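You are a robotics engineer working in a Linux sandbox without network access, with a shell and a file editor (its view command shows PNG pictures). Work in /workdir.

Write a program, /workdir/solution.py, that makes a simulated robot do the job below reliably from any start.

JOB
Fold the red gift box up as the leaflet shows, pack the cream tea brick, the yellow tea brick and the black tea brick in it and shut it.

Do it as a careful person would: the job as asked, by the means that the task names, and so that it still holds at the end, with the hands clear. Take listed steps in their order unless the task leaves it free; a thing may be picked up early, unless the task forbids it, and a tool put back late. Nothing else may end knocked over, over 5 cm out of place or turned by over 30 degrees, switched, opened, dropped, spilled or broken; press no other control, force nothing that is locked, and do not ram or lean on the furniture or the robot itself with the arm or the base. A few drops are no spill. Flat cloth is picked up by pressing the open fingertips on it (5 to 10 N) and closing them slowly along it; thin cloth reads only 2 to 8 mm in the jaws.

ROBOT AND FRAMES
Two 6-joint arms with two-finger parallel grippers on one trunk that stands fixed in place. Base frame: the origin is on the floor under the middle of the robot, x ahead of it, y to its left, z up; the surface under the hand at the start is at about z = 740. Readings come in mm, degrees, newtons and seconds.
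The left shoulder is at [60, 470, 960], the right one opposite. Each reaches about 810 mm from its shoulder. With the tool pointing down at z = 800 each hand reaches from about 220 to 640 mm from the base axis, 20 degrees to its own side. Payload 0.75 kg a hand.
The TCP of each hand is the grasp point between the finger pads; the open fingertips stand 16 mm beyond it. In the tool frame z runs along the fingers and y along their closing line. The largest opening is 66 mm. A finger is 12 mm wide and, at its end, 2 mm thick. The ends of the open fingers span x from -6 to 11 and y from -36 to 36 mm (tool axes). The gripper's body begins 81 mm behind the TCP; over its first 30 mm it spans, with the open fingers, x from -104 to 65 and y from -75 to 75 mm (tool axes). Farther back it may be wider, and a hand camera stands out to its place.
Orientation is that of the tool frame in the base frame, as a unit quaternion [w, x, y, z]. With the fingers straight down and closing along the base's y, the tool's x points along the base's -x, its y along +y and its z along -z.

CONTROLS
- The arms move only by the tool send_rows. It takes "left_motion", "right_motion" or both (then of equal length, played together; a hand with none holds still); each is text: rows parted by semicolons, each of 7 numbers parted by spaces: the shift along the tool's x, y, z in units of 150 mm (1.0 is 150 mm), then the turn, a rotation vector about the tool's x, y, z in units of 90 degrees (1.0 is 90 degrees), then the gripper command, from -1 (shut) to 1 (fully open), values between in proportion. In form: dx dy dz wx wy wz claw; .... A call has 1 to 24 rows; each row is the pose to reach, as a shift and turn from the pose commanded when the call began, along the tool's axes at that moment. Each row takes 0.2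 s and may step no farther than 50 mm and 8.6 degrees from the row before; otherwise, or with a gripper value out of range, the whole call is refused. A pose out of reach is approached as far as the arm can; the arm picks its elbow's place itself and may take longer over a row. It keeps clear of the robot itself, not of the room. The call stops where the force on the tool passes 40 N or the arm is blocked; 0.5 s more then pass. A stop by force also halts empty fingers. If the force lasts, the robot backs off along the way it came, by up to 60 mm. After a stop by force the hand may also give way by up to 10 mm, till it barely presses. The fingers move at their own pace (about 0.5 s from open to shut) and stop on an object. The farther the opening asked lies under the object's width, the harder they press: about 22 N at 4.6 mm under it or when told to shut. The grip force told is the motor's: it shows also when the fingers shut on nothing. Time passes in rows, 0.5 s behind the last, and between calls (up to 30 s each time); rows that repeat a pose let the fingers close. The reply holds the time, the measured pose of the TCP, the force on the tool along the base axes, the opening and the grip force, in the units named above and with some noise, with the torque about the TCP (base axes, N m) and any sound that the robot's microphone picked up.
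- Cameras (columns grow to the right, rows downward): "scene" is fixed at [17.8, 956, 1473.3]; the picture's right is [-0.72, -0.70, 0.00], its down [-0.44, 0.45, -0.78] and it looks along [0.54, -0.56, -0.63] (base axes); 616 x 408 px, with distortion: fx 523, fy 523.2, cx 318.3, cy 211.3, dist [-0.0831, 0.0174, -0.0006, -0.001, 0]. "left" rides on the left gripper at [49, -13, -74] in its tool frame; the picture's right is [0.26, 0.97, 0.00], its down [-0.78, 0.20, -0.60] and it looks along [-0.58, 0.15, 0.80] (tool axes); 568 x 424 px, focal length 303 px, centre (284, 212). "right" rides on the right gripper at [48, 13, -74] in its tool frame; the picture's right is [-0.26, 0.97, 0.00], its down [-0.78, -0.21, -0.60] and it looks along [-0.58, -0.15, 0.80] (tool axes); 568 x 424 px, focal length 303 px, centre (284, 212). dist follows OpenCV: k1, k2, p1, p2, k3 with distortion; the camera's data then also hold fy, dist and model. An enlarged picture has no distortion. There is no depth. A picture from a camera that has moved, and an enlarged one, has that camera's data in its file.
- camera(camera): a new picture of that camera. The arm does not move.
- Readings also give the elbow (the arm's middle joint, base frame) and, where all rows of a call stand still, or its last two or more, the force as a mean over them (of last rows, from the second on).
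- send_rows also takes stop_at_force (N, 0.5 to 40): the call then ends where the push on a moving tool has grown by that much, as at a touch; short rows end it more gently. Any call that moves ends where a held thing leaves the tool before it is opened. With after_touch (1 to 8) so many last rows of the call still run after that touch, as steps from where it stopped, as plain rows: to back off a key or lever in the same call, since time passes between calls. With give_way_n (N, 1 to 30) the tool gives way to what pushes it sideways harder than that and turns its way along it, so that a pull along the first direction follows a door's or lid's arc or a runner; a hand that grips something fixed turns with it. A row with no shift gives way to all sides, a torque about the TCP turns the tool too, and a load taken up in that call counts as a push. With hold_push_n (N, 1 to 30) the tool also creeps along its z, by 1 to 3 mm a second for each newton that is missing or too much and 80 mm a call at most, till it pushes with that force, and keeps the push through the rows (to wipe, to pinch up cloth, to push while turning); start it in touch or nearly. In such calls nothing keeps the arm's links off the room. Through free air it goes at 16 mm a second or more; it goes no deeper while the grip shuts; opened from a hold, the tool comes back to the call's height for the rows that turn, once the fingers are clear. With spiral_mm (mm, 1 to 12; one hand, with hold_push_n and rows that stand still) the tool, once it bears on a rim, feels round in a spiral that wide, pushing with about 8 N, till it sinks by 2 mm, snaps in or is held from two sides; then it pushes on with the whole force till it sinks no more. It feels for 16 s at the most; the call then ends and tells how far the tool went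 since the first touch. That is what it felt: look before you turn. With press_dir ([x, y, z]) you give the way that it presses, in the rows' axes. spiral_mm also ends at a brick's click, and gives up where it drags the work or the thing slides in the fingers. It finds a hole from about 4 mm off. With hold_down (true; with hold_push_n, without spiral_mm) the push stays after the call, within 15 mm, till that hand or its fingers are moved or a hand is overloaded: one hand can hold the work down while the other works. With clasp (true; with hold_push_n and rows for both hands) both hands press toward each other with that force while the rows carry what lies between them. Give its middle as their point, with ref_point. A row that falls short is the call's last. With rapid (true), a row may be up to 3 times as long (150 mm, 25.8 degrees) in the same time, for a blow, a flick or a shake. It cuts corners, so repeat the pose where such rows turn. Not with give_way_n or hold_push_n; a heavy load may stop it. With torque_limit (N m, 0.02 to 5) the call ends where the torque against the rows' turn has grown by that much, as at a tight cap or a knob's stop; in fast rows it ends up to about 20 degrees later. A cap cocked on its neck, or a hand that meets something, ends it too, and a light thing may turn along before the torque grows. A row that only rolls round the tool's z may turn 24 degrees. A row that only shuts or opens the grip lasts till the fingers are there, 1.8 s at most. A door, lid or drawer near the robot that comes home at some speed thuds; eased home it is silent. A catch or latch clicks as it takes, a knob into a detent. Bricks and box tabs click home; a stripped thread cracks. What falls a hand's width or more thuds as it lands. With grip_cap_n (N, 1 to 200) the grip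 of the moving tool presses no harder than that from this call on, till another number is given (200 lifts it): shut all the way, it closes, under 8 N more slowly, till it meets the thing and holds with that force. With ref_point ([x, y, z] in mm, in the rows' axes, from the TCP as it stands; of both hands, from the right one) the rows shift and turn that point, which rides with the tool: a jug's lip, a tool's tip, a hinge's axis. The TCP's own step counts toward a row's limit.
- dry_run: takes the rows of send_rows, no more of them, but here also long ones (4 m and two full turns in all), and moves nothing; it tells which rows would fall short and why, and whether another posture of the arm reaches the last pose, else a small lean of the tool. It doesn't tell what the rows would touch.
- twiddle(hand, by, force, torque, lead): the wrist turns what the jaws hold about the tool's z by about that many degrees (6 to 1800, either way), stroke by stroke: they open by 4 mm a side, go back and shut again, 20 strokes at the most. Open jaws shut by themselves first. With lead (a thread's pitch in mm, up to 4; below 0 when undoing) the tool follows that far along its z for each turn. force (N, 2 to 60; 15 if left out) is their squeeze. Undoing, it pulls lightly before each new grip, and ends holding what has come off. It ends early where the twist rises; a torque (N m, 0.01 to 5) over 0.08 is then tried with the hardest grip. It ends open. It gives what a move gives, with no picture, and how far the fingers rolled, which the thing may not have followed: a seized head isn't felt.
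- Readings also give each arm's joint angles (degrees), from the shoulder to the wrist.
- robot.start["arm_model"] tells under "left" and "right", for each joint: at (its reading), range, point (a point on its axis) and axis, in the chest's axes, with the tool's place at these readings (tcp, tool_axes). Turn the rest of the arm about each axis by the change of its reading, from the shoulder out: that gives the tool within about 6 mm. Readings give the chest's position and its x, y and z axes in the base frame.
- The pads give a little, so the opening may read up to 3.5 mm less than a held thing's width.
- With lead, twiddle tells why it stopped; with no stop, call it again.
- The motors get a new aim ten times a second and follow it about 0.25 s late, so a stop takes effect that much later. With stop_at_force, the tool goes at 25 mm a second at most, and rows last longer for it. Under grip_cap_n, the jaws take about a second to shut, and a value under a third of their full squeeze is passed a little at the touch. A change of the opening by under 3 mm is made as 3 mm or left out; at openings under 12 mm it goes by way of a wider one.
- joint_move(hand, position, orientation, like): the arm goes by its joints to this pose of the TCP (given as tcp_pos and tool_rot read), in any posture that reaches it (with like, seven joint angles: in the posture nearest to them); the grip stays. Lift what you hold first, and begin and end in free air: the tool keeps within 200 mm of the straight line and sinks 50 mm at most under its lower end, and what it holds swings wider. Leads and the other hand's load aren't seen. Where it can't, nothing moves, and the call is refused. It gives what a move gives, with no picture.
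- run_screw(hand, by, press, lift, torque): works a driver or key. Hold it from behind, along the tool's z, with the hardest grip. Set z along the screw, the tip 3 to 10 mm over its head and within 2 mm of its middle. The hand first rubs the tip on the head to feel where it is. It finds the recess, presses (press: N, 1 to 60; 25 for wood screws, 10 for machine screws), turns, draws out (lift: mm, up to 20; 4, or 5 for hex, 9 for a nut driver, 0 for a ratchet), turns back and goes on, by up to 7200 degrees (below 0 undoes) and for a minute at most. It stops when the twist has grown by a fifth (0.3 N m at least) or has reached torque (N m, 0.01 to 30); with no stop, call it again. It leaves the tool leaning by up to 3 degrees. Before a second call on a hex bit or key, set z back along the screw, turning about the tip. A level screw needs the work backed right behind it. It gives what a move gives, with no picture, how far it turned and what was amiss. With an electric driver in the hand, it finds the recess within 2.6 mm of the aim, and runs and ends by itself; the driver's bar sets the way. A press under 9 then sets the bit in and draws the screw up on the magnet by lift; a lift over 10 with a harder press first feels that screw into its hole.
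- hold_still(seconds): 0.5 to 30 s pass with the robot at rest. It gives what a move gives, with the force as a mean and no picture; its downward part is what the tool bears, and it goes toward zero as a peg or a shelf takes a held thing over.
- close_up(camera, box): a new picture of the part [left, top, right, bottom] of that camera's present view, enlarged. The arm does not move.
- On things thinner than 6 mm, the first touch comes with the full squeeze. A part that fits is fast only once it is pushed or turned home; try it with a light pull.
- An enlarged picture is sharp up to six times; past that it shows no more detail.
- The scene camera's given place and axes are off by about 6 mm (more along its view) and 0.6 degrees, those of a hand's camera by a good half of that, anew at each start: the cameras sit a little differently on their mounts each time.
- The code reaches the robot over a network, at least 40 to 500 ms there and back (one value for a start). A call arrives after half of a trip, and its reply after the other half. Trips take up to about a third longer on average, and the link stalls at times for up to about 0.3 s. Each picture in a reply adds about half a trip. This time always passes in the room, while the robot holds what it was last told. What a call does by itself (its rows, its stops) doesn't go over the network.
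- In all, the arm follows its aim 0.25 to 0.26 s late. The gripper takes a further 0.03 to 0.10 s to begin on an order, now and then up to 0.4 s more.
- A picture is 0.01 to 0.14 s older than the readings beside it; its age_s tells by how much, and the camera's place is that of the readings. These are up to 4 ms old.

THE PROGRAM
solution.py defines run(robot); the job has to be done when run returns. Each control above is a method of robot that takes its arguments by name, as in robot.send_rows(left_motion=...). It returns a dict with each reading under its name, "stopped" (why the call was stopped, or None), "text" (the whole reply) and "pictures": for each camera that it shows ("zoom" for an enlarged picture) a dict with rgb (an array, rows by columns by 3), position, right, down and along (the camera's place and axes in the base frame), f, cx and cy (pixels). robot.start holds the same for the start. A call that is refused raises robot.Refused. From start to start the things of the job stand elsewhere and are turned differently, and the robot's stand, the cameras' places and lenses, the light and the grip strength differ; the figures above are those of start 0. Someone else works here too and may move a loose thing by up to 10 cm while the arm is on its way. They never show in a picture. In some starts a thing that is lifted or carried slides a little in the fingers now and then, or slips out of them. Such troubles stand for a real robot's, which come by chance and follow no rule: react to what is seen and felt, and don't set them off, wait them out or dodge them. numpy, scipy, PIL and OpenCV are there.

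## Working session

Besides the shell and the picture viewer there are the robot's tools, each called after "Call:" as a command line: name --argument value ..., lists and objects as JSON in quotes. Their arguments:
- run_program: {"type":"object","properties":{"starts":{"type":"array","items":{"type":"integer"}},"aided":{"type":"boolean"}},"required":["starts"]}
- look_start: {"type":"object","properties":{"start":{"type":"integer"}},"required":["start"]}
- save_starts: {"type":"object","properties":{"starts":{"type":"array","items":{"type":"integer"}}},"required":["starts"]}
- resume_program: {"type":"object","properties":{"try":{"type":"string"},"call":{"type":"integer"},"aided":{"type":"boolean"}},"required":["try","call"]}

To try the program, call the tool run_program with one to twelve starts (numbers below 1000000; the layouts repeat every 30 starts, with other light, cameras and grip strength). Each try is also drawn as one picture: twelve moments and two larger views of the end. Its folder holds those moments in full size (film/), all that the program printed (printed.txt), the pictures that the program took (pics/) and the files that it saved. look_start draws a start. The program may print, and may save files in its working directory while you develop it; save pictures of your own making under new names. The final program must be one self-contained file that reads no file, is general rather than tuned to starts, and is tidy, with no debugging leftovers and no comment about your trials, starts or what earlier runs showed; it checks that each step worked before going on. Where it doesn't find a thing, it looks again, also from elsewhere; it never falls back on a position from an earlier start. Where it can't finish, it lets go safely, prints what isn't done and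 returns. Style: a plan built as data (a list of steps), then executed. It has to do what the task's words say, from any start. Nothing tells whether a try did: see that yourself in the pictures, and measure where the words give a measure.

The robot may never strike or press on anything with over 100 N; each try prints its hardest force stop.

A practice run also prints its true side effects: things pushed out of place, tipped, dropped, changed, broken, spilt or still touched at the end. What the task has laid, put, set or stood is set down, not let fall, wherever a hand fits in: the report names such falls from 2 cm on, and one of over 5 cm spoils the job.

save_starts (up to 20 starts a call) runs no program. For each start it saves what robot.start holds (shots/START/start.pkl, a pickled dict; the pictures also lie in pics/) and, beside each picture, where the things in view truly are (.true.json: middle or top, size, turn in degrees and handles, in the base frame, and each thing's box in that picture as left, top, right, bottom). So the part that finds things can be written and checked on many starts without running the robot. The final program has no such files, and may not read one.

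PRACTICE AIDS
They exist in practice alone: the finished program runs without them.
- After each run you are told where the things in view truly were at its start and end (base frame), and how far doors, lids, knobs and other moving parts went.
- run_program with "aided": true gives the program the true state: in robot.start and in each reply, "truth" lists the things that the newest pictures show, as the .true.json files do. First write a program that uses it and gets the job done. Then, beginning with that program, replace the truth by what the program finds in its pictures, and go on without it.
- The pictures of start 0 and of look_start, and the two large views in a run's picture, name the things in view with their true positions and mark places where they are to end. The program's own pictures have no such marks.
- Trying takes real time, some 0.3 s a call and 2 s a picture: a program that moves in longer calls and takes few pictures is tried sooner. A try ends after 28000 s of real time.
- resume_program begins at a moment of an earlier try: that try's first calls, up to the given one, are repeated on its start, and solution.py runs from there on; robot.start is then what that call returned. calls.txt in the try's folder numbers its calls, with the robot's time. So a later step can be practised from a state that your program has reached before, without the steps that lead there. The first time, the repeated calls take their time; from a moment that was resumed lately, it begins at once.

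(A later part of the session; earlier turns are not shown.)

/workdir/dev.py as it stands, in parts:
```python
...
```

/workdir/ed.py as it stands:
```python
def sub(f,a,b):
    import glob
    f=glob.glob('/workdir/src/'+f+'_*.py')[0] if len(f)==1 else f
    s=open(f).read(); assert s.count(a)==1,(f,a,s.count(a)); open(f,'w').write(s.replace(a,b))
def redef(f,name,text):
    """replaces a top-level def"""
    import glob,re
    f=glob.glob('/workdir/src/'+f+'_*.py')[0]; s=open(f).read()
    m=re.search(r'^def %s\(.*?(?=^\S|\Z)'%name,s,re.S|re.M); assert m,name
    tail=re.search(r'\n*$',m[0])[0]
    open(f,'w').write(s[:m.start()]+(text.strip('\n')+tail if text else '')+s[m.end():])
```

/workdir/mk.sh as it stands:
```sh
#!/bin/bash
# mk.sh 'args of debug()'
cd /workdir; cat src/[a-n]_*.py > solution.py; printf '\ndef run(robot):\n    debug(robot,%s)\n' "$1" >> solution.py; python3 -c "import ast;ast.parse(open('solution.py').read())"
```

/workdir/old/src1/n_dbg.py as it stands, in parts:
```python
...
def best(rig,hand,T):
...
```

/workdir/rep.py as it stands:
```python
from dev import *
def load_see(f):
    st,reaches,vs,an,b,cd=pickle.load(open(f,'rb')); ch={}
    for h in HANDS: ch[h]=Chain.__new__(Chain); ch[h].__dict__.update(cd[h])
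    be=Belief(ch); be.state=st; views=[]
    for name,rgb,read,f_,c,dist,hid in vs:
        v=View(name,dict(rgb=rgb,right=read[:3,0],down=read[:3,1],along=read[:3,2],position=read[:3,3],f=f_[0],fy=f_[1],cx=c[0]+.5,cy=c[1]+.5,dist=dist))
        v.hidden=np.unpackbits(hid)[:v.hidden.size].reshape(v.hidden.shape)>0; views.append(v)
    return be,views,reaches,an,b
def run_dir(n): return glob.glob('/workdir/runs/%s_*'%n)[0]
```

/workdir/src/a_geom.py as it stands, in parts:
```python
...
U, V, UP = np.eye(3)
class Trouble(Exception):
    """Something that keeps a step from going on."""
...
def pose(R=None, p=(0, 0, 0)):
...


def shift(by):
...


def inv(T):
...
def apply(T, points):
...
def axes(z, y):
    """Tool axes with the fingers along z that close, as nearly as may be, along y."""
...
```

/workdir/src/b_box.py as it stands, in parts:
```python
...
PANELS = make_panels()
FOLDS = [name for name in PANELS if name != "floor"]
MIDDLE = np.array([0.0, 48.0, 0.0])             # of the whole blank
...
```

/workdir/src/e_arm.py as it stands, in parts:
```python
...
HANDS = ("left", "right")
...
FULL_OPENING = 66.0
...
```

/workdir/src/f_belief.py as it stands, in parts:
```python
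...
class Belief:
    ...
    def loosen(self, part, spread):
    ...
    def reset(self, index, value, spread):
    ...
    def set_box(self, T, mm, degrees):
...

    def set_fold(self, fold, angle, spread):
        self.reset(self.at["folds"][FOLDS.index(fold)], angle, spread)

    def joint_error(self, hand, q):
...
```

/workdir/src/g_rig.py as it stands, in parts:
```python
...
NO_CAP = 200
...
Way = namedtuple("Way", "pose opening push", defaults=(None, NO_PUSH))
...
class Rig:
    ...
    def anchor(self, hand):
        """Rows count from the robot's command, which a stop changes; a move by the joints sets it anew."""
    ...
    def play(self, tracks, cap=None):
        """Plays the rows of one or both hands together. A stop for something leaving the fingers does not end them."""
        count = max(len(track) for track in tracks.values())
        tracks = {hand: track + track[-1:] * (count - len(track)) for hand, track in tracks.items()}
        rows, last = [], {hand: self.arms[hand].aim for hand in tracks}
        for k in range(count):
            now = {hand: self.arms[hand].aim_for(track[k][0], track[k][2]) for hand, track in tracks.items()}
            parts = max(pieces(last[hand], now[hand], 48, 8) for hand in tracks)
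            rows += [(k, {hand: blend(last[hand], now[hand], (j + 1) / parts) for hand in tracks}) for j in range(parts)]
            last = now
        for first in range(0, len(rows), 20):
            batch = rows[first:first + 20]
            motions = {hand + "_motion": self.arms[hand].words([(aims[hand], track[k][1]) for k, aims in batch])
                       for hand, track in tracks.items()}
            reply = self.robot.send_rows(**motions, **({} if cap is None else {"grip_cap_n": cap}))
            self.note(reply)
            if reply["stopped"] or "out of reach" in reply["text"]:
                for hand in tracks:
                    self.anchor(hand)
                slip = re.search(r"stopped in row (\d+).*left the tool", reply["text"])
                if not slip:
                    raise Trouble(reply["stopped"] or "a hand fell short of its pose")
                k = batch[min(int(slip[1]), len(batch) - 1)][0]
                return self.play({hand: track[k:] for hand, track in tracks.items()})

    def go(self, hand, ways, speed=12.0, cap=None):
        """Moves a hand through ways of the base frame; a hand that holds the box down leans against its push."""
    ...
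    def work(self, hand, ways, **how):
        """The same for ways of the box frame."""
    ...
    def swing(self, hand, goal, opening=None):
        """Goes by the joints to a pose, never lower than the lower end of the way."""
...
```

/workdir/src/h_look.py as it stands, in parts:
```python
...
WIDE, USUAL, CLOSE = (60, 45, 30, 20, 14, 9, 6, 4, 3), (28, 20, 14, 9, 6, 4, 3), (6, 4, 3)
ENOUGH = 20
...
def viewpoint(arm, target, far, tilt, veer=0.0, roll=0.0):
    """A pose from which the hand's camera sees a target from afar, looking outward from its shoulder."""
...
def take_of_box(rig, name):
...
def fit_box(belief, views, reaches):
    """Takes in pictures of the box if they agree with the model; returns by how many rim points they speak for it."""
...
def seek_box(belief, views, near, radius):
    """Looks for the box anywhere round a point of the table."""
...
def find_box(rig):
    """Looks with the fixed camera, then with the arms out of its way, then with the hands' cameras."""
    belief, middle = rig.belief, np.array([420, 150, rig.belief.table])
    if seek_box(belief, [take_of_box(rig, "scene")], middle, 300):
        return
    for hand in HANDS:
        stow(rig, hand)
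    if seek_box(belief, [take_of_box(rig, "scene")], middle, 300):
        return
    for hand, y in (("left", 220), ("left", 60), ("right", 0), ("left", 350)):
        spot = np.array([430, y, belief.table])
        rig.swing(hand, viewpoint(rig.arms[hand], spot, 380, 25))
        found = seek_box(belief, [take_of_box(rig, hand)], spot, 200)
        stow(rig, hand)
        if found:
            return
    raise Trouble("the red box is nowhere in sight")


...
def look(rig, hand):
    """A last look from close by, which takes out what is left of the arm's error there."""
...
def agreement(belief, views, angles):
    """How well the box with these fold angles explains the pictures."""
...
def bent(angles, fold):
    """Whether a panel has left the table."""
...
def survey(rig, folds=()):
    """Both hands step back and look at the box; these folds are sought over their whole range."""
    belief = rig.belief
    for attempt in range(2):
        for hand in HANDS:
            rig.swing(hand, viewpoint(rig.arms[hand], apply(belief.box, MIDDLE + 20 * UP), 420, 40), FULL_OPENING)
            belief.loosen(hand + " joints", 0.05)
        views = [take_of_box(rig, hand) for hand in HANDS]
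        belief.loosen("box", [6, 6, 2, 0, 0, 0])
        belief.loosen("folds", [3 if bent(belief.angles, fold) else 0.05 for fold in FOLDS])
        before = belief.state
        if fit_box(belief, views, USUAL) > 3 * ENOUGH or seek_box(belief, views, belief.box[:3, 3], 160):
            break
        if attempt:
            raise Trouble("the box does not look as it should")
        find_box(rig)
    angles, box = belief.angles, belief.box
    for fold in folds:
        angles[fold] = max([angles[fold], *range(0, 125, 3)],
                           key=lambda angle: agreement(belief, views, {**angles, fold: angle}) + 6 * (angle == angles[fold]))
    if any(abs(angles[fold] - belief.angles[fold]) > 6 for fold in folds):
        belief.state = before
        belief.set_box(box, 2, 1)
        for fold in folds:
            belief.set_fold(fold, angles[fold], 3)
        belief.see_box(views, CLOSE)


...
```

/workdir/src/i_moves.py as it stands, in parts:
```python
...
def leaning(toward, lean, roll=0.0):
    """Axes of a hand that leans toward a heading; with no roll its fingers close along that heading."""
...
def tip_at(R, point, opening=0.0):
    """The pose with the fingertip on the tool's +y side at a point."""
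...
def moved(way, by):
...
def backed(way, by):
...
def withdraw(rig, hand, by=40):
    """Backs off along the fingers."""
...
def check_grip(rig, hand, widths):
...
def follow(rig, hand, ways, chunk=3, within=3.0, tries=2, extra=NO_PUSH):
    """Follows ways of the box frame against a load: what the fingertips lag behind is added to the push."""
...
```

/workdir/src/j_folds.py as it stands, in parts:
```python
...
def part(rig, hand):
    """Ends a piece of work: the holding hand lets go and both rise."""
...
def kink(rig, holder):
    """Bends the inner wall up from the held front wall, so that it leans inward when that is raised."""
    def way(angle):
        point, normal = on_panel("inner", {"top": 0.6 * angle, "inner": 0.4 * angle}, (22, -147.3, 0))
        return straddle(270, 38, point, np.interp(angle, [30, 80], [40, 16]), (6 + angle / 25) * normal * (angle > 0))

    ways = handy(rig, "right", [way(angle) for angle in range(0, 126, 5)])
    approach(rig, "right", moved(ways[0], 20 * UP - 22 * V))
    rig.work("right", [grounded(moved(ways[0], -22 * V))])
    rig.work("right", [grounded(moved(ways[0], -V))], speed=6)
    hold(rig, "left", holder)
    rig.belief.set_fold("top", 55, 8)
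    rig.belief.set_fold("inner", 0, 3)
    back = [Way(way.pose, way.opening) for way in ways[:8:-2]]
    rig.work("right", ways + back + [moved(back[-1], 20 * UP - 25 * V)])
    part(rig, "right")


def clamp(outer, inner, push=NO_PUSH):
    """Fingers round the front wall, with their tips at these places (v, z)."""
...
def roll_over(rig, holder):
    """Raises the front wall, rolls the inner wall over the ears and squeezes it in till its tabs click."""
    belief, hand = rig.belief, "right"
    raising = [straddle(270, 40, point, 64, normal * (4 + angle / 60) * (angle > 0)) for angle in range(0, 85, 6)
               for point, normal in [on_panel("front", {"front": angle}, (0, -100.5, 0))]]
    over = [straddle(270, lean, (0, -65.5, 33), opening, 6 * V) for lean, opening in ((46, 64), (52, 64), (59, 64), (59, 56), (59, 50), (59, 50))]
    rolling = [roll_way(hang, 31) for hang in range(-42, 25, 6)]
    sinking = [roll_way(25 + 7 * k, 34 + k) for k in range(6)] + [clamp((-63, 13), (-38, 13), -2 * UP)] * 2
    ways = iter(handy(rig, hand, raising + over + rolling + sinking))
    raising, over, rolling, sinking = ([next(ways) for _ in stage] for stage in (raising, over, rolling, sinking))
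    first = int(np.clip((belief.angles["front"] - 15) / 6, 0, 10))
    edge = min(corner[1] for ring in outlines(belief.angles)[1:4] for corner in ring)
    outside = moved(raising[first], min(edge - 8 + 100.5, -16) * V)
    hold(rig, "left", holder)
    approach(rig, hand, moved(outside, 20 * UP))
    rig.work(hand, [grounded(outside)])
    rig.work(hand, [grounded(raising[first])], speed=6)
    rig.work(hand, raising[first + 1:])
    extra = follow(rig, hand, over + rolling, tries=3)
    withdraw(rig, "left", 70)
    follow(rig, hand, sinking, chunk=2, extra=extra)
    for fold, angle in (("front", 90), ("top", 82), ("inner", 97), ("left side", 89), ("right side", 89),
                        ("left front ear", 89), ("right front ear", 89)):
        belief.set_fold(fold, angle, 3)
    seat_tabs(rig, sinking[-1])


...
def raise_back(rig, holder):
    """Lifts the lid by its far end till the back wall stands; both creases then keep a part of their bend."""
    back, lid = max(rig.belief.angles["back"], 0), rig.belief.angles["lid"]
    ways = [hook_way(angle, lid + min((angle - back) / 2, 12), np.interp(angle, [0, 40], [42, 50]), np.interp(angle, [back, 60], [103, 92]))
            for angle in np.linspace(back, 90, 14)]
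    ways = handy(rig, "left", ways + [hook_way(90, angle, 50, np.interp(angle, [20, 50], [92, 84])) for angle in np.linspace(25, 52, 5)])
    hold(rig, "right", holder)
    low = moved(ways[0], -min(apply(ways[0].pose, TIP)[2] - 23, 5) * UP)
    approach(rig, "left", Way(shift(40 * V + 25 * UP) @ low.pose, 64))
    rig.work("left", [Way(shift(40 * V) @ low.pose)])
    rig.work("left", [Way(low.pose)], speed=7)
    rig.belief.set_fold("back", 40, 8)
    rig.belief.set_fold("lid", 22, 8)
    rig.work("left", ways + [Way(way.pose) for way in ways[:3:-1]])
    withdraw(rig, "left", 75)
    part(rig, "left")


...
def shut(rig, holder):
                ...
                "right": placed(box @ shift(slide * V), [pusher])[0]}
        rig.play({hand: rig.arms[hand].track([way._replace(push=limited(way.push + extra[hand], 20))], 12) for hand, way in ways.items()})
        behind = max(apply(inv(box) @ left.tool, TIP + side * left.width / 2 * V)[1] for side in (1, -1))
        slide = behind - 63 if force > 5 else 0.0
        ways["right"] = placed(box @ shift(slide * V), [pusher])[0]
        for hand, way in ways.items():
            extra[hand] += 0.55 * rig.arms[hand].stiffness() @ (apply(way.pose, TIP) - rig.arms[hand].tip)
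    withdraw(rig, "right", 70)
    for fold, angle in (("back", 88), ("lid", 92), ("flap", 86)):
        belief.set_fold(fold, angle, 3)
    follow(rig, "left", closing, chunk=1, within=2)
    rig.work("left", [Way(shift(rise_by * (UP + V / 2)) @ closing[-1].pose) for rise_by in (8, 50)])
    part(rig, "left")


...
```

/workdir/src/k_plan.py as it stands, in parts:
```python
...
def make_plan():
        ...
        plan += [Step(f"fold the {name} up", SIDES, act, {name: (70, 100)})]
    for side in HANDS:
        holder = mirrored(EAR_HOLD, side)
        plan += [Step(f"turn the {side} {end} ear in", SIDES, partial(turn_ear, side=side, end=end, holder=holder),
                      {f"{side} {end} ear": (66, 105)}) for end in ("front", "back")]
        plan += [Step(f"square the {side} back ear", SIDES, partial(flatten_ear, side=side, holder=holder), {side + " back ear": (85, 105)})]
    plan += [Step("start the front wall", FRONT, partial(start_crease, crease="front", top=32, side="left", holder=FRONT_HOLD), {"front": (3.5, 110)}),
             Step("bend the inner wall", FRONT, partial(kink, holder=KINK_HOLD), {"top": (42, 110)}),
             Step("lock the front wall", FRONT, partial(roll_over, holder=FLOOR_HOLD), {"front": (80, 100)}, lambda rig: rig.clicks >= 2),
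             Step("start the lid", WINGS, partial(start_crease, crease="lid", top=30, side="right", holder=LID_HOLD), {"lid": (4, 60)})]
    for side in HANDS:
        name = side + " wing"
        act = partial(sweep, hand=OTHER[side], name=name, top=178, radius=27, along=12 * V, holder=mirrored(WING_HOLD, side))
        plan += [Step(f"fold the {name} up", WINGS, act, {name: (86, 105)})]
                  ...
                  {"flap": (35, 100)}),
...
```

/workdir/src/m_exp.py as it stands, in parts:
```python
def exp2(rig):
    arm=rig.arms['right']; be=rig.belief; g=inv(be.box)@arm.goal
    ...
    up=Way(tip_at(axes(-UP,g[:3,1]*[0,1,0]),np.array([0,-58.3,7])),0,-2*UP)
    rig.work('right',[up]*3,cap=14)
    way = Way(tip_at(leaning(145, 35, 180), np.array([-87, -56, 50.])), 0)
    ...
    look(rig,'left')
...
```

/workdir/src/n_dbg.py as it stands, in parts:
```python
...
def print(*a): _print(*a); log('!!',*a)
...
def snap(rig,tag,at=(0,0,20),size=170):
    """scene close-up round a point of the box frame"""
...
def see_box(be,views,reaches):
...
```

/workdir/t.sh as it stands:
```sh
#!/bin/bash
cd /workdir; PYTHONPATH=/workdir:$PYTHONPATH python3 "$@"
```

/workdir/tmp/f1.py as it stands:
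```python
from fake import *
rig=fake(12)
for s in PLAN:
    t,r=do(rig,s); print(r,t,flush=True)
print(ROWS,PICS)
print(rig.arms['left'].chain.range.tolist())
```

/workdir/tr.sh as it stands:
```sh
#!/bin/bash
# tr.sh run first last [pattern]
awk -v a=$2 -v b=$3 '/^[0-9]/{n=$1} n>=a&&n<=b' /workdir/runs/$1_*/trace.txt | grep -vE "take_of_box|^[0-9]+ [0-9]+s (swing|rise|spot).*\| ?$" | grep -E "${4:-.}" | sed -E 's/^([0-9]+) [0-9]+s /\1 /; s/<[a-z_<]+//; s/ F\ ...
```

```bash
cd /workdir && python3 - <<'E'
from ed import *
sub('g','''                for hand in tracks:
                    self.anchor(hand)''','''                for hand in HANDS:
                    self.anchor(hand)''')
E
sed -i "s/    rig.work('right',\[up\]\*3,cap=14)/    rig.anchor('left'); rig.work('right',[up]*3,cap=14); withdraw(rig,'left',60)/" src/m_exp.py
./mk.sh 'ck=("063",494),stop=17,after=exp2'
```

```text
(no output)
```

Call:
resume_program --try "063_start12" --call 494 --aided true

```text
start 12: the program ran to its end; ended at 876 s after 15 calls; force stops 0; side effects: none; picture: runs/066_start12/film.png
truly, at the start (base frame, mm): red gift box middle [406.0, 112.0, 741.0], turned 31.0 degrees; tea brick middle [551.0, -61.0, 749.0], turned 58.0 degrees; red gift box inside top [405.0, 113.0, 743.0], turned 31.0 degrees; tea brick middle [279.0, -153.0, 749.0], turned 10.0 degrees; tea brick middle [368.0, -188.0, 749.0], turned 105.0 degrees; red gift box back wall middle [363.0, 185.0, 741.0], turned to -0.0 degrees (shut 90.0, open 0.0); red gift box left back ear middle [257.0, 121.0, 741.0], turned to 0.0 degrees (shut 90.0, open 0.0); red gift box left side middle [299.0, 49.0, 741.0], turned to 0.0 degrees (shut 90.0, open 0.0); red gift box lid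 middle [323.0, 253.0, 741.0], turned to -0.0 degrees (shut 90.0, open 0.0); red gift box left lid wing middle [224.0, 197.0, 741.0], turned to 0.0 degrees (shut 90.0, open 0.0); red gift box left front ear middle [343.0, -26.0, 741.0], turned to -0.0 degrees (shut 90.0, open 0.0); red gift box front wall middle [449.0, 39.0, 741.0], turned to -0.0 degrees (shut 90.0, open 0.0); red gift box lid flap middle [285.0, 317.0, 741.0], turned to 0.0 degrees (shut 90.0, open 0.0); red gift box right back ear middle [470.0, 247.0, 741.0], turned to 0.0 degrees (shut 90.0, open 0.0); red gift box right lid wing middle [419.0, 313.0, 741.0], turned to 0.0 degrees (shut 90.0, open 0.0); red gift box wall top middle [462.0, 17.0, 741.0], turned to -0.0 degrees (shut 90.0, open 0.0)
truly, at the end (base frame, mm): red gift box middle [405.0, 39.0, 742.0], turned 3.0 degrees; tea brick middle [494.0, -272.0, 749.0], turned 1.0 degrees; red gift box inside top [404.0, 41.0, 743.0], turned 3.0 degrees; tea brick middle [335.0, -271.0, 749.0], turned 1.0 degrees; tea brick middle [417.0, -272.0, 749.0], turned -180.0 degrees; red gift box wall top middle [408.0, -19.0, 787.0], turned to 75.6 degrees (shut 90.0, open 0.0); red gift box inner wall middle [407.0, -15.0, 766.0], turned to 103.2 degrees (shut 90.0, open 0.0); red gift box front wall middle [408.0, -22.0, 764.0], turned to 89.6 degrees (shut 90.0, open 0.0); red gift box left side middle [303.0, 34.0, 764.0], turned to 88.4 degrees (shut 90.0, open 0.0); red gift box right side middle [506.0, 45.0, 764.0], turned to 88.6 degrees (shut 90.0, open 0.0); red gift box left back ear middle [325.0, 93.0, 765.0], turned to 91.2 degrees (shut 90.0, open 0.0); red gift box right back ear middle [479.0, 97.0, 765.0], turned to 100.6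 degrees (shut 90.0, open 0.0); red gift box back wall middle [400.0, 124.0, 742.0], turned to 0.0 degrees (shut 90.0, open 0.0); red gift box left lid wing middle [282.0, 199.0, 742.0], turned to 0.6 degrees (shut 90.0, open 0.0); red gift box lid middle [396.0, 203.0, 742.0], turned to -0.0 degrees (shut 90.0, open 0.0); red gift box right lid wing middle [509.0, 211.0, 742.0], turned to 0.2 degrees (shut 90.0, open 0.0)
truly, parts that move: red gift box back wall turns from 90 (shut) to 0 (open) degrees: -0 at the start, -0.1 to 2.5 on the way, 0 at the end; red gift box left back ear turns from 90 (shut) to 0 (open) degrees: 0 at the start, 0 to 91.3 on the way, 91.2 at the end; red gift box left side turns from 90 (shut) to 0 (open) degrees: 0 at the start, 0 to 89.4 on the way, 88.4 at the end; red gift box lid turns from 90 (shut) to 0 (open) degrees: -0 at the start, -0 to -0 on the way, -0 at the end; red gift box left lid wing turns from 90 (shut) to 0 (open) degrees: 0 at the start, 0 to 0.6 on the way, 0.6 at the end; red gift box left front ear turns from 90 (shut) to 0 (open) degrees: -0 at the start, -0 to -0 on the way, -0 at the end; red gift box front wall turns from 90 (shut) to 0 (open) degrees: -0 at the start, -0 to 90.5 on the way, 89.6 at the end; red gift box lid flap turns from 90 (shut) to 0 (open) degrees: 0 at the start, 0 to 0 on the way, 0 at the end
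```

```bash
cd /workdir && cat runs/066*/log.txt; F=1 ./tr.sh 066 482 520; ls runs/066*/ck*
```

```text
495 anchor2 l[-1 64 54] lag[0 0 -0] w0.0 F[3 -3 -2 25] | front=90 top=71 inner=109 back=2 rs=89 rbe=101 ls=89 lbe=91 x=409 y=40 z=744 yaw=3 tilt=2
496 exp2 r[-1 -60 3] lag[1 2 4] w8.7 F[17 20 -6 13] | top=72 inner=108 back=0 x=408 y=38 z=742 tilt=0
497 withdraw2 l[0 104 98] lag[-1 0 0] w0.0 F[8 -5 -6 26] | 
498 exp2 l[-130 86 118] lag[ 36 -137 -57] w0.0 F[5 -9 -4 26] | y=37
499 exp2 l[-95 -50 61] lag[1 -2 1] w0.0 F[-3 10 4 26] | z=743
   look l 47/55 [-1.2  1.6 -0.9]
501 exp2 l[-88 -51 41] lag[1 -5 9] w0.0 F[-3 8 5 26] | x=409
502 exp2 l[-88 -52 39] lag[1 -4 11] w0.0 F[-4 11 8 25] | z=744 tilt=1
503 exp2 l[-88 -52 39] lag[1 -4 11] w0.0 F[-2 3 11 26] | 
504 exp2 l[-88 -52 39] lag[1 -4 11] w0.0 F[-2 3 14 26] | top=73 inner=107 yaw=4 tilt=2
505 exp2 l[-88 -52 39] lag[1 -4 11] w0.0 F[-2 2 18 26] | 
506 exp2 l[-88 -52 39] lag[1 -4 11] w0.0 F[-2 4 20 25] | z=745
507 exp2 r[0 -59 6] lag[0 1 1] w23.7 F[14 18 -4 0] | front=90 top=75 inner=104 z=744
508 withdraw2 l[-120 -32 107] lag[0 -1 1] w0.0 F[ 4 -10 -5 26] | x=405 y=39 z=742 yaw=3 tilt=0
509 withdraw2 r[ 0 -59 76] lag[0 1 1] w23.7 F[-3 -1 -6 0] | 
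runs/066_start12/ck_500.pkl
```

```bash
cd /workdir && cat > src/m_exp.py <<'E'
def exp2(rig):
    arm=rig.arms['right']; be=rig.belief; g=inv(be.box)@arm.goal
    up=Way(tip_at(axes(-UP,g[:3,1]*[0,1,0]),np.array([0,-58.3,7])),0,-2*UP)
    way = Way(tip_at(leaning(150, 33, 180), np.array([-87, -60, 50.])), 0)
    rig.work('left',[moved(way,6*UP)]*2)
    for f in (5,12,16,20,24,28):
        rig.work('left',[way._replace(push=-f*UP)]*3)
        if rig.clicks: break
    snap(rig,'press',(-70,-55,40),80)
    rig.work('right',[up._replace(opening=24)]*3,cap=200)
    withdraw(rig,'left',70); withdraw(rig,'right',70)
E
./mk.sh 'ck=("066",500),stop=17,after=exp2'
```

```text
(no output)
```

Call:
resume_program --try "066_start12" --call 500 --aided true

```text
start 12: the program ran to its end; ended at 875 s after 9 calls; force stops 0; side effects: none; picture: runs/067_start12/film.png
truly, at the start (base frame, mm): red gift box middle [406.0, 112.0, 741.0], turned 31.0 degrees; tea brick middle [551.0, -61.0, 749.0], turned 58.0 degrees; red gift box inside top [405.0, 113.0, 743.0], turned 31.0 degrees; tea brick middle [279.0, -153.0, 749.0], turned 10.0 degrees; tea brick middle [368.0, -188.0, 749.0], turned 105.0 degrees; red gift box back wall middle [363.0, 185.0, 741.0], turned to -0.0 degrees (shut 90.0, open 0.0); red gift box left back ear middle [257.0, 121.0, 741.0], turned to 0.0 degrees (shut 90.0, open 0.0); red gift box left side middle [299.0, 49.0, 741.0], turned to 0.0 degrees (shut 90.0, open 0.0); red gift box lid middle [323.0, 253.0, 741.0], turned to -0.0 degrees (shut 90.0, open 0.0); red gift box left lid wing middle [224.0, 197.0, 741.0], turned to 0.0 degrees (shut 90.0, open 0.0); red gift box left front ear middle [343.0, -26.0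, 741.0], turned to -0.0 degrees (shut 90.0, open 0.0); red gift box front wall middle [449.0, 39.0, 741.0], turned to -0.0 degrees (shut 90.0, open 0.0); red gift box lid flap middle [285.0, 317.0, 741.0], turned to 0.0 degrees (shut 90.0, open 0.0); red gift box right back ear middle [470.0, 247.0, 741.0], turned to 0.0 degrees (shut 90.0, open 0.0); red gift box right lid wing middle [419.0, 313.0, 741.0], turned to 0.0 degrees (shut 90.0, open 0.0); red gift box wall top middle [462.0, 17.0, 741.0], turned to -0.0 degrees (shut 90.0, open 0.0)
truly, at the end (base frame, mm): red gift box middle [406.0, 40.0, 742.0], turned 2.0 degrees; tea brick middle [494.0, -272.0, 749.0], turned 1.0 degrees; red gift box inside top [406.0, 42.0, 743.0], turned 2.0 degrees; tea brick middle [335.0, -271.0, 749.0], turned 1.0 degrees; tea brick middle [417.0, -272.0, 749.0], turned -180.0 degrees; red gift box wall top middle [407.0, -19.0, 787.0], turned to 84.0 degrees (shut 90.0, open 0.0); red gift box inner wall middle [407.0, -15.0, 765.0], turned to 95.0 degrees (shut 90.0, open 0.0); red gift box front wall middle [407.0, -22.0, 764.0], turned to 89.4 degrees (shut 90.0, open 0.0); red gift box left front ear middle [334.0, -20.0, 765.0], turned to 89.6 degrees (shut 90.0, open 0.0); red gift box left side middle [304.0, 37.0, 764.0], turned to 88.9 degrees (shut 90.0, open 0.0); red gift box right side middle [508.0, 43.0, 764.0], turned to 88.9 degrees (shut 90.0, open 0.0); red gift box left back ear middle [328.0, 95.0, 764.0], turned to 91.2 degrees (shut 90.0, open 0.0); red gift box right back ear middle [481.0, 96.0, 764.0], turned to 100.6 degrees (shut 90.0, open 0.0); red gift box back wall middle [403.0, 124.0, 742.0], turned to 0.0 degrees (shut 90.0, open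 0.0); red gift box left lid wing middle [288.0, 203.0, 742.0], turned to 0.4 degrees (shut 90.0, open 0.0); red gift box lid middle [401.0, 203.0, 742.0], turned to -0.0 degrees (shut 90.0, open 0.0)
truly, parts that move: red gift box back wall turns from 90 (shut) to 0 (open) degrees: -0 at the start, -0.1 to 2.5 on the way, 0 at the end; red gift box left back ear turns from 90 (shut) to 0 (open) degrees: 0 at the start, 0 to 91.3 on the way, 91.2 at the end; red gift box left side turns from 90 (shut) to 0 (open) degrees: 0 at the start, 0 to 88.9 on the way, 88.9 at the end; red gift box lid turns from 90 (shut) to 0 (open) degrees: -0 at the start, -0 to -0 on the way, -0 at the end; red gift box left lid wing turns from 90 (shut) to 0 (open) degrees: 0 at the start, 0 to 0.4 on the way, 0.4 at the end; red gift box left front ear turns from 90 (shut) to 0 (open) degrees: -0 at the start, -0 to 90.5 on the way, 89.6 at the end; red gift box front wall turns from 90 (shut) to 0 (open) degrees: -0 at the start, -0 to 90.5 on the way, 89.4 at the end; red gift box lid flap turns from 90 (shut) to 0 (open) degrees: 0 at the start, 0 to 0 on the way, 0 at the end
```

```bash
cd /workdir && cat runs/067*/log.txt; F=1 ./tr.sh 067 482 520; ls runs/067*/ck*
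```

```text
   [505] exp2 ['heard: click, click']
501 exp2 l[-87 -59 55] lag[0 -1 1] w0.0 F[-4 11 3 26] | front=90 top=72 inner=108 rs=89 rbe=101 ls=89 lbe=91 x=408 y=37 z=743 yaw=3
502 exp2 l[-87 -60 49] lag[0 0 1] w0.0 F[-2 6 7 26] | x=409 z=744 tilt=1
503 exp2 l[-87 -60 49] lag[0 0 1] w0.0 F[-2 6 13 26] | top=74 inner=106
504 exp2 l[-87 -60 49] lag[0 0 1] w0.0 F[-2 2 16 26] | top=79 inner=102
505 exp2 l[-87 -60 49] lag[0 0 1] w0.0 F[-3 7 18 26] | top=80 inner=100
506 snap2 | lfe=90
507 exp2 r[-1 -60 6] lag[1 1 1] w23.7 F[14 18 -5 0] | top=84 inner=95 lfe=90 z=742 tilt=0
508 withdraw2 l[-120 -41 108] lag[0 0 0] w0.0 F[ 4 -12 -5 26] | lfe=90 x=406 y=40 yaw=2
509 withdraw2 r[ 1 -58 78] lag[-1 0 -1] w23.7 F[3 3 -5 0] | ls: cannot access 'runs/067*/ck*': No such file or directory
```

```bash
cd /workdir && rm src/m_exp.py && python3 - <<'E'
from ed import *
sub('j',""" + [clamp((-63, 13), (-38, 13), -2 * UP)] * 2""",""" + [clamp((-63, 12), (-37, 10), -2 * UP), clamp((-63, 9), (-36, 4.5), -2 * UP)]""")
sub('j','''    """Raises the front wall, rolls the inner wall over the ears and squeezes it in till its tabs click."""''','''    """Raises the front wall, rolls the inner wall over the ears and brings it down to the floor."""''')
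sub('j','''    withdraw(rig, "left", 70)
    follow(rig, hand, sinking, chunk=2, extra=extra)
    for fold, angle in (("front", 90), ("top", 82), ("inner", 97), ("left side", 89), ("right side", 89),
                        ("left front ear", 89), ("right front ear", 89)):
        belief.set_fold(fold, angle, 3)
    seat_tabs(rig, sinking[-1])
''','''    withdraw(rig, "left", 130)
    belief.expect({"front": 90, "top": 80, "inner": 100, "left side": 89, "right side": 89, "left front ear": 89, "right front ear": 89}, 3)
    follow(rig, hand, sinking, chunk=2, extra=extra)
    squeeze_wall(rig, sinking[-1])
    seat_tabs(rig)
''')
redef('j','seat_tabs','''
def squeeze_wall(rig, low):
    """Squeezes the double wall shut at its foot, which carries the tabs over their slots."""
    belief, arm = rig.belief, rig.arms["right"]
    for _ in range(4):
        rig.work("right", [low] + [low._replace(opening=0)] * 8, cap=NO_CAP)
        if arm.width < 13:
            break
    check_grip(rig, "right", (5, 13))
    belief.set_box(belief.box @ shift((apply(inv(belief.box), arm.tip)[1] + 58.3) * V), 2, 1)
    rig.work("right", [Way(tip_at(axes(-UP, low.pose[:3, 1]), np.array([0, -58.3, 7])), 0, -2 * UP)] * 3, cap=14)


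def seat_tabs(rig):
    """While the right hand keeps the double wall shut, the left one presses on its top till the tabs click."""
    clicks, ridge = rig.clicks, Way(tip_at(leaning(150, 33, 180), np.array([-87, -60, 50])), 0)
    rig.work("left", [moved(ridge, (-50, 140, 70)), backed(ridge, 70), backed(ridge, 14)], speed=20)
    look(rig, "left")
    for way in (moved(ridge, v * V) for v in (0, -3, 2.5)):
        rig.work("left", [moved(way, 6 * UP)] * 2)
        for force in (5, 14, 21, 27):
            rig.work("left", [way._replace(push=-force * UP)] * 3)
            if apply(inv(rig.belief.box), rig.arms["left"].tip)[2] < 44:
                break
        if rig.clicks > clicks:
            break
        rig.work("left", [backed(way, 14)])
    rig.go("right", [Way(rig.arms["right"].goal, 24)] * 3, cap=NO_CAP)
    withdraw(rig, "left", 80)
    withdraw(rig, "right", 60)
    part(rig, "right")
''')
sub('f','''    def set_fold(self, fold, angle, spread):
        self.reset(self.at["folds"][FOLDS.index(fold)], angle, spread)
''','''    def expect(self, angles, spread):
        for fold, angle in angles.items():
            self.reset(self.at["folds"][FOLDS.index(fold)], angle, spread)
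''')
import re
s=open('src/j_folds.py').read()
s=s.replace('''    rig.belief.set_fold("top", 55, 8)
    rig.belief.set_fold("inner", 0, 3)
''','''    rig.belief.expect({"top": 53, "inner": 0}, 4)
''').replace('''    rig.belief.set_fold("back", 40, 8)
    rig.belief.set_fold("lid", 22, 8)
''','''    rig.belief.expect({"back": 40, "lid": 22}, 8)
''').replace('''    for fold, angle in (("back", 88), ("lid", 92), ("flap", 86)):
        belief.set_fold(fold, angle, 3)
''','''    belief.expect({"back": 88, "lid": 92, "flap": 86}, 3)
''')
s=re.sub(r'set_fold\(([^,]+), (.*), (\d)\)',r'expect({\1: \2}, \3)',s)
s=s.replace('''    rig.belief.expect({name: rest}, 6)
    follow''','''    ears = [ear for ear in FOLDS if PANELS[ear].parent == name and abs(angles[ear]) < 20]
    rig.belief.expect({name: rest, **dict.fromkeys(ears, -11)}, 4)
    follow''')
open('src/j_folds.py','w').write(s)
redef('h','survey','''
def scan(belief, views, angles, folds):
    """These angles, with each of the folds in turn set to where it explains the pictures best."""
    angles = dict(angles)
    for fold in folds:
        angles[fold] = max(range(0, 125, 3), key=lambda angle: agreement(belief, views, {**angles, fold: angle}))
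    return angles


def survey(rig, folds=()):
    """Both hands step back and look at the box; these folds are sought over their whole range."""
    belief = rig.belief
    for attempt in range(2):
        for hand in HANDS:
            rig.swing(hand, viewpoint(rig.arms[hand], apply(belief.box, MIDDLE + 20 * UP), 420, 40), FULL_OPENING)
            belief.loosen(hand + " joints", 0.05)
        views = [take_of_box(rig, hand) for hand in HANDS]
        belief.loosen("box", [6, 6, 2, 0, 0, 0])
        belief.loosen("folds", [3 if bent(belief.angles, fold) else 0.05 for fold in FOLDS])
        before, expected = belief.state, belief.angles
        if fit_box(belief, views, USUAL) > 3 * ENOUGH or seek_box(belief, views, belief.box[:3, 3], 160):
            break
        if attempt:
            raise Trouble("the box does not look as it should")
        find_box(rig)
    box, fits = belief.box, [(agreement(belief, views, belief.angles), belief.state)]
    for angles in [scan(belief, views, start, folds) for start in (expected, belief.angles) if folds]:
        belief.state = before
        belief.set_box(box, 2, 1)
        belief.expect({fold: angles[fold] for fold in FOLDS if fold in folds or bent(angles, fold)}, 3)
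        belief.see_box(views, CLOSE)
        fits.append((agreement(belief, views, belief.angles), belief.state))
    belief.state = max(fits, key=lambda fit: fit[0])[1]
''')
sub('k','''{"front": (80, 100)}, lambda rig: rig.clicks >= 2)''','''{"front": (80, 100), "top": (60, 110), "inner": (70, 120)},
                  lambda rig: rig.clicks >= 2)''')
E
grep -n "expect(" src/j_folds.py; cat > tmp/g3.py <<'E'
from rep import *
import time
for f,folds,exp in (('060/204',['left side'],{'left front ear':-11,'left back ear':-11}),('060/204',['left side'],{}),('060/500',['front','top','inner'],{})):
    r,n=f.split('/'); be,views,reaches,an,b=load_see(run_dir(r)+'/see_%04d.pkl'%int(n)); belief=be
    be.expect(exp,4); before,expected=be.state,be.angles; t=time.time()
    print(fit_box(be,views,USUAL))
    box, fits = belief.box, [(agreement(belief, views, belief.angles), belief.state)]
    for angles in [scan(belief, views, start, folds) for start in (expected, belief.angles) if folds]:
        belief.state = before
        belief.set_box(box, 2, 1)
        belief.expect({fold: angles[fold] for fold in FOLDS if fold in folds or bent(angles, fold)}, 3)
        belief.see_box(views, CLOSE)
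        fits.append((agreement(belief, views, belief.angles), belief.state))
    for a,s in fits:
        be.state=s; print(round(a),{k:(round(v),round(an[k])) for k,v in be.angles.items() if k in an and (k in folds or abs(v-an[k])>2)})
    print(time.time()-t)
E
./t.sh tmp/g3.py; ./t.sh tmp/f1.py 2>&1 | sed -n 16,20p
```

```text
30:    rig.belief.expect({side + " side": springs_back_to(top)}, 4)
56:    rig.belief.expect({name: rest, **dict.fromkeys(ears, -11)}, 4)
70:    rig.belief.expect({name: springs_back_to(top)}, 6)
89:    rig.belief.expect({name: 92}, 6)
102:    rig.belief.expect({crease: springs_back_to(top) - 1}, 3)
120:    rig.belief.expect({"top": 53, "inner": 0}, 4)
161:    belief.expect({"front": 90, "top": 80, "inner": 100, "left side": 89, "right side": 89, "left front ear": 89, "right front ear": 89}, 3)
215:    rig.belief.expect({"back": 40, "lid": 22}, 8)
273:    belief.expect({"back": 88, "lid": 92, "flap": 86}, 3)
401.0
299 {'left side': (76, 76)}
300 {'left side': (76, 76)}
302 {'left side': (76, 76)}
1.7507152557373047
338.5
241 {'left side': (69, 76), 'left front ear': (-1, -12), 'left back ear': (-4, -12)}
239 {'left side': (69, 76), 'left front ear': (-1, -12), 'left back ear': (-4, -12)}
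240 {'left side': (69, 76), 'left front ear': (-2, -12), 'left back ear': (-5, -12)}
1.6828813552856445
161.0
189 {'front': (91, 52), 'top': (82, 53), 'inner': (97, 59), 'right side': (82, 84), 'right front ear': (89, 82), 'left front ear': (89, 82)}
299 {'front': (52, 52), 'top': (27, 53), 'inner': (87, 59), 'right front ear': (89, 82), 'left front ear': (89, 82)}
306 {'front': (52, 52), 'top': (23, 53), 'inner': (91, 59), 'right side': (80, 84), 'right front ear': (89, 82), 'left front ear': (89, 82)}
4.051273584365845
269 start the front wall:  ['edge-l']  BRING ['edge-l'] []
152 bend the inner wall: hands=14; body l-left back ear=5;  
371 lock the front wall: stand=8; room r1=4;  
288 start the lid: room l1f=8; room l1=7; room l6f=7; ['edge-l']  BRING ['edge-r'] []
159 fold the left wing up:   
```

```bash
cd /workdir
./mk.sh 'ck=("060",462),tries=2'
```

```text
(no output)
```

Call:
resume_program --try "060_start12" --call 462 --aided true

```text
start 12: the program ran to its end; ended at 984 s after 122 calls; force stops 0; side effects: none; picture: runs/068_start12/film.png
truly, at the start (base frame, mm): red gift box middle [406.0, 112.0, 741.0], turned 31.0 degrees; tea brick middle [551.0, -61.0, 749.0], turned 58.0 degrees; red gift box inside top [405.0, 113.0, 743.0], turned 31.0 degrees; tea brick middle [279.0, -153.0, 749.0], turned 10.0 degrees; tea brick middle [368.0, -188.0, 749.0], turned 105.0 degrees; red gift box back wall middle [363.0, 185.0, 741.0], turned to -0.0 degrees (shut 90.0, open 0.0); red gift box left back ear middle [257.0, 121.0, 741.0], turned to 0.0 degrees (shut 90.0, open 0.0); red gift box left side middle [299.0, 49.0, 741.0], turned to 0.0 degrees (shut 90.0, open 0.0); red gift box lid middle [323.0, 253.0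, 741.0], turned to -0.0 degrees (shut 90.0, open 0.0); red gift box left lid wing middle [224.0, 197.0, 741.0], turned to 0.0 degrees (shut 90.0, open 0.0); red gift box left front ear middle [343.0, -26.0, 741.0], turned to -0.0 degrees (shut 90.0, open 0.0); red gift box front wall middle [449.0, 39.0, 741.0], turned to -0.0 degrees (shut 90.0, open 0.0); red gift box lid flap middle [285.0, 317.0, 741.0], turned to 0.0 degrees (shut 90.0, open 0.0); red gift box right back ear middle [470.0, 247.0, 741.0], turned to 0.0 degrees (shut 90.0, open 0.0); red gift box right lid wing middle [419.0, 313.0, 741.0], turned to 0.0 degrees (shut 90.0, open 0.0); red gift box wall top middle [462.0, 17.0, 741.0], turned to -0.0 degrees (shut 90.0, open 0.0)
truly, at the end (base frame, mm): red gift box middle [405.0, 35.0, 742.0], turned 1.0 degrees; tea brick middle [494.0, -272.0, 749.0], turned 1.0 degrees; red gift box inside top [405.0, 37.0, 743.0], turned 1.0 degrees; tea brick middle [417.0, -272.0, 749.0], turned -180.0 degrees; red gift box wall top middle [406.0, -24.0, 787.0], turned to 87.9 degrees (shut 90.0, open 0.0); red gift box front wall middle [406.0, -27.0, 764.0], turned to 89.3 degrees (shut 90.0, open 0.0); red gift box left lid wing middle [289.0, 199.0, 742.0], turned to 0.6 degrees (shut 90.0, open 0.0); red gift box inner wall middle [406.0, -20.0, 765.0], turned to 91.2 degrees (shut 90.0, open 0.0); red gift box left side middle [303.0, 34.0, 764.0], turned to 89.4 degrees (shut 90.0, open 0.0); red gift box left back ear middle [328.0, 92.0, 764.0], turned to 91.0 degrees (shut 90.0, open 0.0); red gift box lid flap middle [402.0, 273.0, 741.0], turned to 0.0 degrees (shut 90.0, open 0.0); red gift box lid middle [403.0, 198.0, 742.0], turned to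 -0.0 degrees (shut 90.0, open 0.0); red gift box back wall middle [404.0, 119.0, 742.0], turned to -0.0 degrees (shut 90.0, open 0.0); red gift box right side middle [507.0, 36.0, 764.0], turned to 89.5 degrees (shut 90.0, open 0.0); red gift box right back ear middle [481.0, 90.0, 764.0], turned to 100.4 degrees (shut 90.0, open 0.0); red gift box right lid wing middle [516.0, 202.0, 742.0], turned to 0.2 degrees (shut 90.0, open 0.0)
truly, parts that move: red gift box back wall turns from 90 (shut) to 0 (open) degrees: -0 at the start, -0.3 to 0.7 on the way, -0 at the end; red gift box left back ear turns from 90 (shut) to 0 (open) degrees: 0 at the start, 0 to 91.5 on the way, 91 at the end; red gift box left side turns from 90 (shut) to 0 (open) degrees: 0 at the start, 0 to 91.6 on the way, 89.4 at the end; red gift box lid turns from 90 (shut) to 0 (open) degrees: -0 at the start, -0.1 to 0.3 on the way, -0 at the end; red gift box left lid wing turns from 90 (shut) to 0 (open) degrees: 0 at the start, 0 to 0.6 on the way, 0.6 at the end; red gift box left front ear turns from 90 (shut) to 0 (open) degrees: -0 at the start, -0 to 109.4 on the way, 89.6 at the end; red gift box front wall turns from 90 (shut) to 0 (open) degrees: -0 at the start, -0 to 90.6 on the way, 89.3 at the end; red gift box lid flap turns from 90 (shut) to 0 (open) degrees: 0 at the start, 0 to 0 on the way, 0 at the end
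lock the front wall: the check shows it not done
lock the front wall: the check shows it not done
```

```bash
cd /workdir && cat runs/068*/log.txt
```

```text
   [484] follow<roll_over ['stopped in row 2 (right hand): the held thing left the tool; the commanded pose is now the measured one']
   [498] seat_tabs<roll_over ['heard: click, click']
!! lock the front wall: the check shows it not done
!! lock the front wall: the check shows it not done
17 lock the front wall FAILED [584 984s/197s] box [406.  31.] -0 err [ 1.5 -4.  -1.9] -1.2 front=89(90) top=88(47) inner=91(124) rs=90(89) rfe=90(89) rbe=100(101) ls=89(90) lfe=90(89) lbe=91(92)
```

```bash
cd /workdir && python3 - <<'E'
from ed import *
sub('k','''{"front": (80, 100), "top": (60, 110), "inner": (70, 120)},''','''{"front": (80, 100), "inner": (60, 125)},''')
sub('h','''        angles[fold] = max(range(0, 125, 3), key=lambda angle: agreement(belief, views, {**angles, fold: angle}))''','''        angles[fold] = max([angles[fold], *range(0, 125, 3)],
                           key=lambda angle: agreement(belief, views, {**angles, fold: angle}) + 6 * (angle == angles[fold]))''')
E
./tr.sh 068 486 512; ./mk.sh 'ck=("060",462),tries=2'
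```

```text
486 anchor r[ 2 -48 18] lag[0 0 -0] w27.6 | x=409
487 follow r[ 1 -50 12] lag[-1 1 2] w27.3 | inner=54 y=30 z=741
488 follow r[ 2 -48 12] lag[-2 -1 -5] w28.2 | front=89 inner=59 x=410 y=34
489 follow r[ 2 -48 12] lag[-2 -2 -5] w28.2 | 
490 squeeze_wall r[ 2 -48 12] lag[-2 -2 -5] w9.9 | front=91 top=70 inner=110 y=41 z=742
491 squeeze_wall r[ 2 -58 10] lag[-2 -1 -3] w8.7 | top=74 inner=106
492 seat_tabs l[-137 81 120] lag[ 43 -137 -58] w0.0 | x=409
493 seat_tabs l[-94 -55 62] lag[0 -1 0] w0.0 | 
   look l 47/53 [-2.1  1.3 -0.6]
495 seat_tabs l[-87 -60 55] lag[0 0 1] w0.0 | 
496 seat_tabs l[-87 -61 50] lag[0 1 0] w0.0 | 
497 seat_tabs l[-87 -61 49] lag[0 1 1] w0.0 | front=90 top=80 inner=100 y=40
498 seat_tabs l[-87 -61 49] lag[0 1 1] w0.0 | x=410
499 seat_tabs l[-87 -61 49] lag[0 1 1] w0.0 | inner=100
500 seat_tabs r[ 0 -58 8] lag[-2 1 -1] w23.7 | top=88 inner=91
501 withdraw l[-125 -38 116] lag[0 0 1] w0.0 | x=406 y=45 z=741 yaw=2
502 withdraw r[0 -59 66] lag[-1 2 1] w23.7 | y=44 z=742
   survey lr 450/458 
   survey lr 515/525 
   survey lr 516/524 
   survey lr 517/529 
   survey lr 512/528 
   survey lr 515/528 
```

Call:
resume_program --try "060_start12" --call 462 --aided true

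```text
start 12: the program ran to its end; ended at 1024 s after 140 calls; force stops 2, the hardest at 42 N; side effects: none; picture: runs/069_start12/film.png
truly, at the start (base frame, mm): red gift box middle [406.0, 112.0, 741.0], turned 31.0 degrees; tea brick middle [551.0, -61.0, 749.0], turned 58.0 degrees; red gift box inside top [405.0, 113.0, 743.0], turned 31.0 degrees; tea brick middle [279.0, -153.0, 749.0], turned 10.0 degrees; tea brick middle [368.0, -188.0, 749.0], turned 105.0 degrees; red gift box back wall middle [363.0, 185.0, 741.0], turned to -0.0 degrees (shut 90.0, open 0.0); red gift box left back ear middle [257.0, 121.0, 741.0], turned to 0.0 degrees (shut 90.0, open 0.0); red gift box left side middle [299.0, 49.0, 741.0], turned to 0.0 degrees (shut 90.0, open 0.0); red gift box lid middle [323.0, 253.0, 741.0], turned to -0.0 degrees (shut 90.0, open 0.0); red gift box left lid wing middle [224.0, 197.0, 741.0], turned to 0.0 degrees (shut 90.0, open 0.0); red gift box left front ear middle [343.0, -26.0, 741.0], turned to -0.0 degrees (shut 90.0, open 0.0); red gift box front wall middle [449.0, 39.0, 741.0], turned to -0.0 degrees (shut 90.0, open 0.0); red gift box lid flap middle [285.0, 317.0, 741.0], turned to 0.0 degrees (shut 90.0, open 0.0); red gift box right back ear middle [470.0, 247.0, 741.0], turned to 0.0 degrees (shut 90.0, open 0.0); red gift box right lid wing middle [419.0, 313.0, 741.0], turned to 0.0 degrees (shut 90.0, open 0.0); red gift box wall top middle [462.0, 17.0, 741.0], turned to -0.0 degrees (shut 90.0, open 0.0)
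truly, at the end (base frame, mm): red gift box middle [503.0, 9.0, 742.0], turned 92.0 degrees; tea brick middle [494.0, -272.0, 749.0], turned 1.0 degrees; red gift box inside top [501.0, 9.0, 743.0], turned 92.0 degrees; tea brick middle [335.0, -271.0, 749.0], turned 1.0 degrees; tea brick middle [417.0, -272.0, 749.0], turned -180.0 degrees; red gift box right lid wing middle [333.0, 116.0, 747.0], turned to 1.5 degrees (shut 90.0, open 0.0); red gift box right back ear middle [447.0, 83.0, 765.0], turned to 100.3 degrees (shut 90.0, open 0.0); red gift box right side middle [499.0, 110.0, 765.0], turned to 90.0 degrees (shut 90.0, open 0.0); red gift box lid middle [340.0, 3.0, 746.0], turned to 5.7 degrees (shut 90.0, open 0.0); red gift box lid flap middle [266.0, 0.0, 752.0], turned to 0.1 degrees (shut 90.0, open 0.0); red gift box back wall middle [419.0, 6.0, 742.0], turned to -1.3 degrees (shut 90.0, open 0.0); red gift box left lid wing middle [342.0, -93.0, 763.0], turned to 94.2 degrees (shut 90.0, open 0.0); red gift box left back ear middle [448.0, -70.0, 765.0], turned to 90.9 degrees (shut 90.0, open 0.0); red gift box wall top middle [562.0, 11.0, 787.0], turned to 86.5 degrees (shut 90.0, open 0.0); red gift box inner wall middle [558.0, 11.0, 765.0], turned to 92.6 degrees (shut 90.0, open 0.0); red gift box front wall middle [565.0, 11.0, 764.0], turned to 89.3 degrees (shut 90.0, open 0.0)
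truly, parts that move: red gift box back wall turns from 90 (shut) to 0 (open) degrees: -0 at the start, -2.9 to 2.8 on the way, -1.3 at the end; red gift box left back ear turns from 90 (shut) to 0 (open) degrees: 0 at the start, 0 to 91.5 on the way, 90.9 at the end; red gift box left side turns from 90 (shut) to 0 (open) degrees: 0 at the start, 0 to 91.8 on the way, 89.1 at the end; red gift box lid turns from 90 (shut) to 0 (open) degrees: -0 at the start, -0 to 13.9 on the way, 5.7 at the end; red gift box left lid wing turns from 90 (shut) to 0 (open) degrees: 0 at the start, 0 to 172 on the way, 94.2 at the end; red gift box left front ear turns from 90 (shut) to 0 (open) degrees: -0 at the start, -0 to 106.3 on the way, 89.6 at the end; red gift box front wall turns from 90 (shut) to 0 (open) degrees: -0 at the start, -0 to 90.6 on the way, 89.3 at the end; red gift box lid flap turns from 90 (shut) to 0 (open) degrees: 0 at the start, 0 to 0.1 on the way, 0.1 at the end
fold the right wing up: stopped in row 3 (right hand): the force on the tool passed its limit at 42 N (the readings are from after the stop); the commanded pose is now the measured one
fold the right wing up: stopped in row 3 (left hand): the force on the tool passed its limit at 40 N (the readings are from after the stop); the commanded pose is now the measured one
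```

```bash
cd /workdir && cat runs/069*/log.txt
```

```text
   [486] follow<roll_over ['stopped in row 2 (right hand): the held thing left the tool; the commanded pose is now the measured one']
   [500] seat_tabs<roll_over ['heard: click, click']
17 lock the front wall [509 874s/88s] box [406.  39.] 1 err [ 0.9 -3.2 -0.9] -1.1 front=89(90) top=86(80) inner=93(100) rs=89(88) rfe=90(89) rbe=100(101) ls=89(90) lfe=90(89) lbe=91(91)
18 start the lid [545 941s/147s] box [504.   3.] 90 err [-0.2 -4.7 -1.9] -0.8 top=86(81) inner=93(101) lid=6(5)
19 fold the left wing up [570 979s/182s] box [503.   4.] 90 err [-0.6 -4.8 -1.8] -1.0 front=89(92) top=86(81) inner=93(101) lw=94(94)
   [580] follow<sweep ['stopped in row 3 (right hand): the force on the tool passed its limit at 42 N (the readings are from after the stop); the commanded pose is now the measured one']
!! fold the right wing up: stopped in row 3 (right hand): the force on the tool passed its limit at 42 N (the readings are from after the stop); the commanded pose is now the measured one
   [596] sweep ['stopped in row 3 (left hand): the force on the tool passed its limit at 40 N (the readings are from after the stop); the commanded pose is now the measured one']
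!! fold the right wing up: stopped in row 3 (left hand): the force on the tool passed its limit at 40 N (the readings are from after the stop); the commanded pose is now the measured one
20 fold the right wing up FAILED [602 1024s/217s] box [502.   3.] 91 err [-0.6 -6.  -1.7] -0.9 front=89(93) top=86(82) inner=93(101) rw=2(-1)
```

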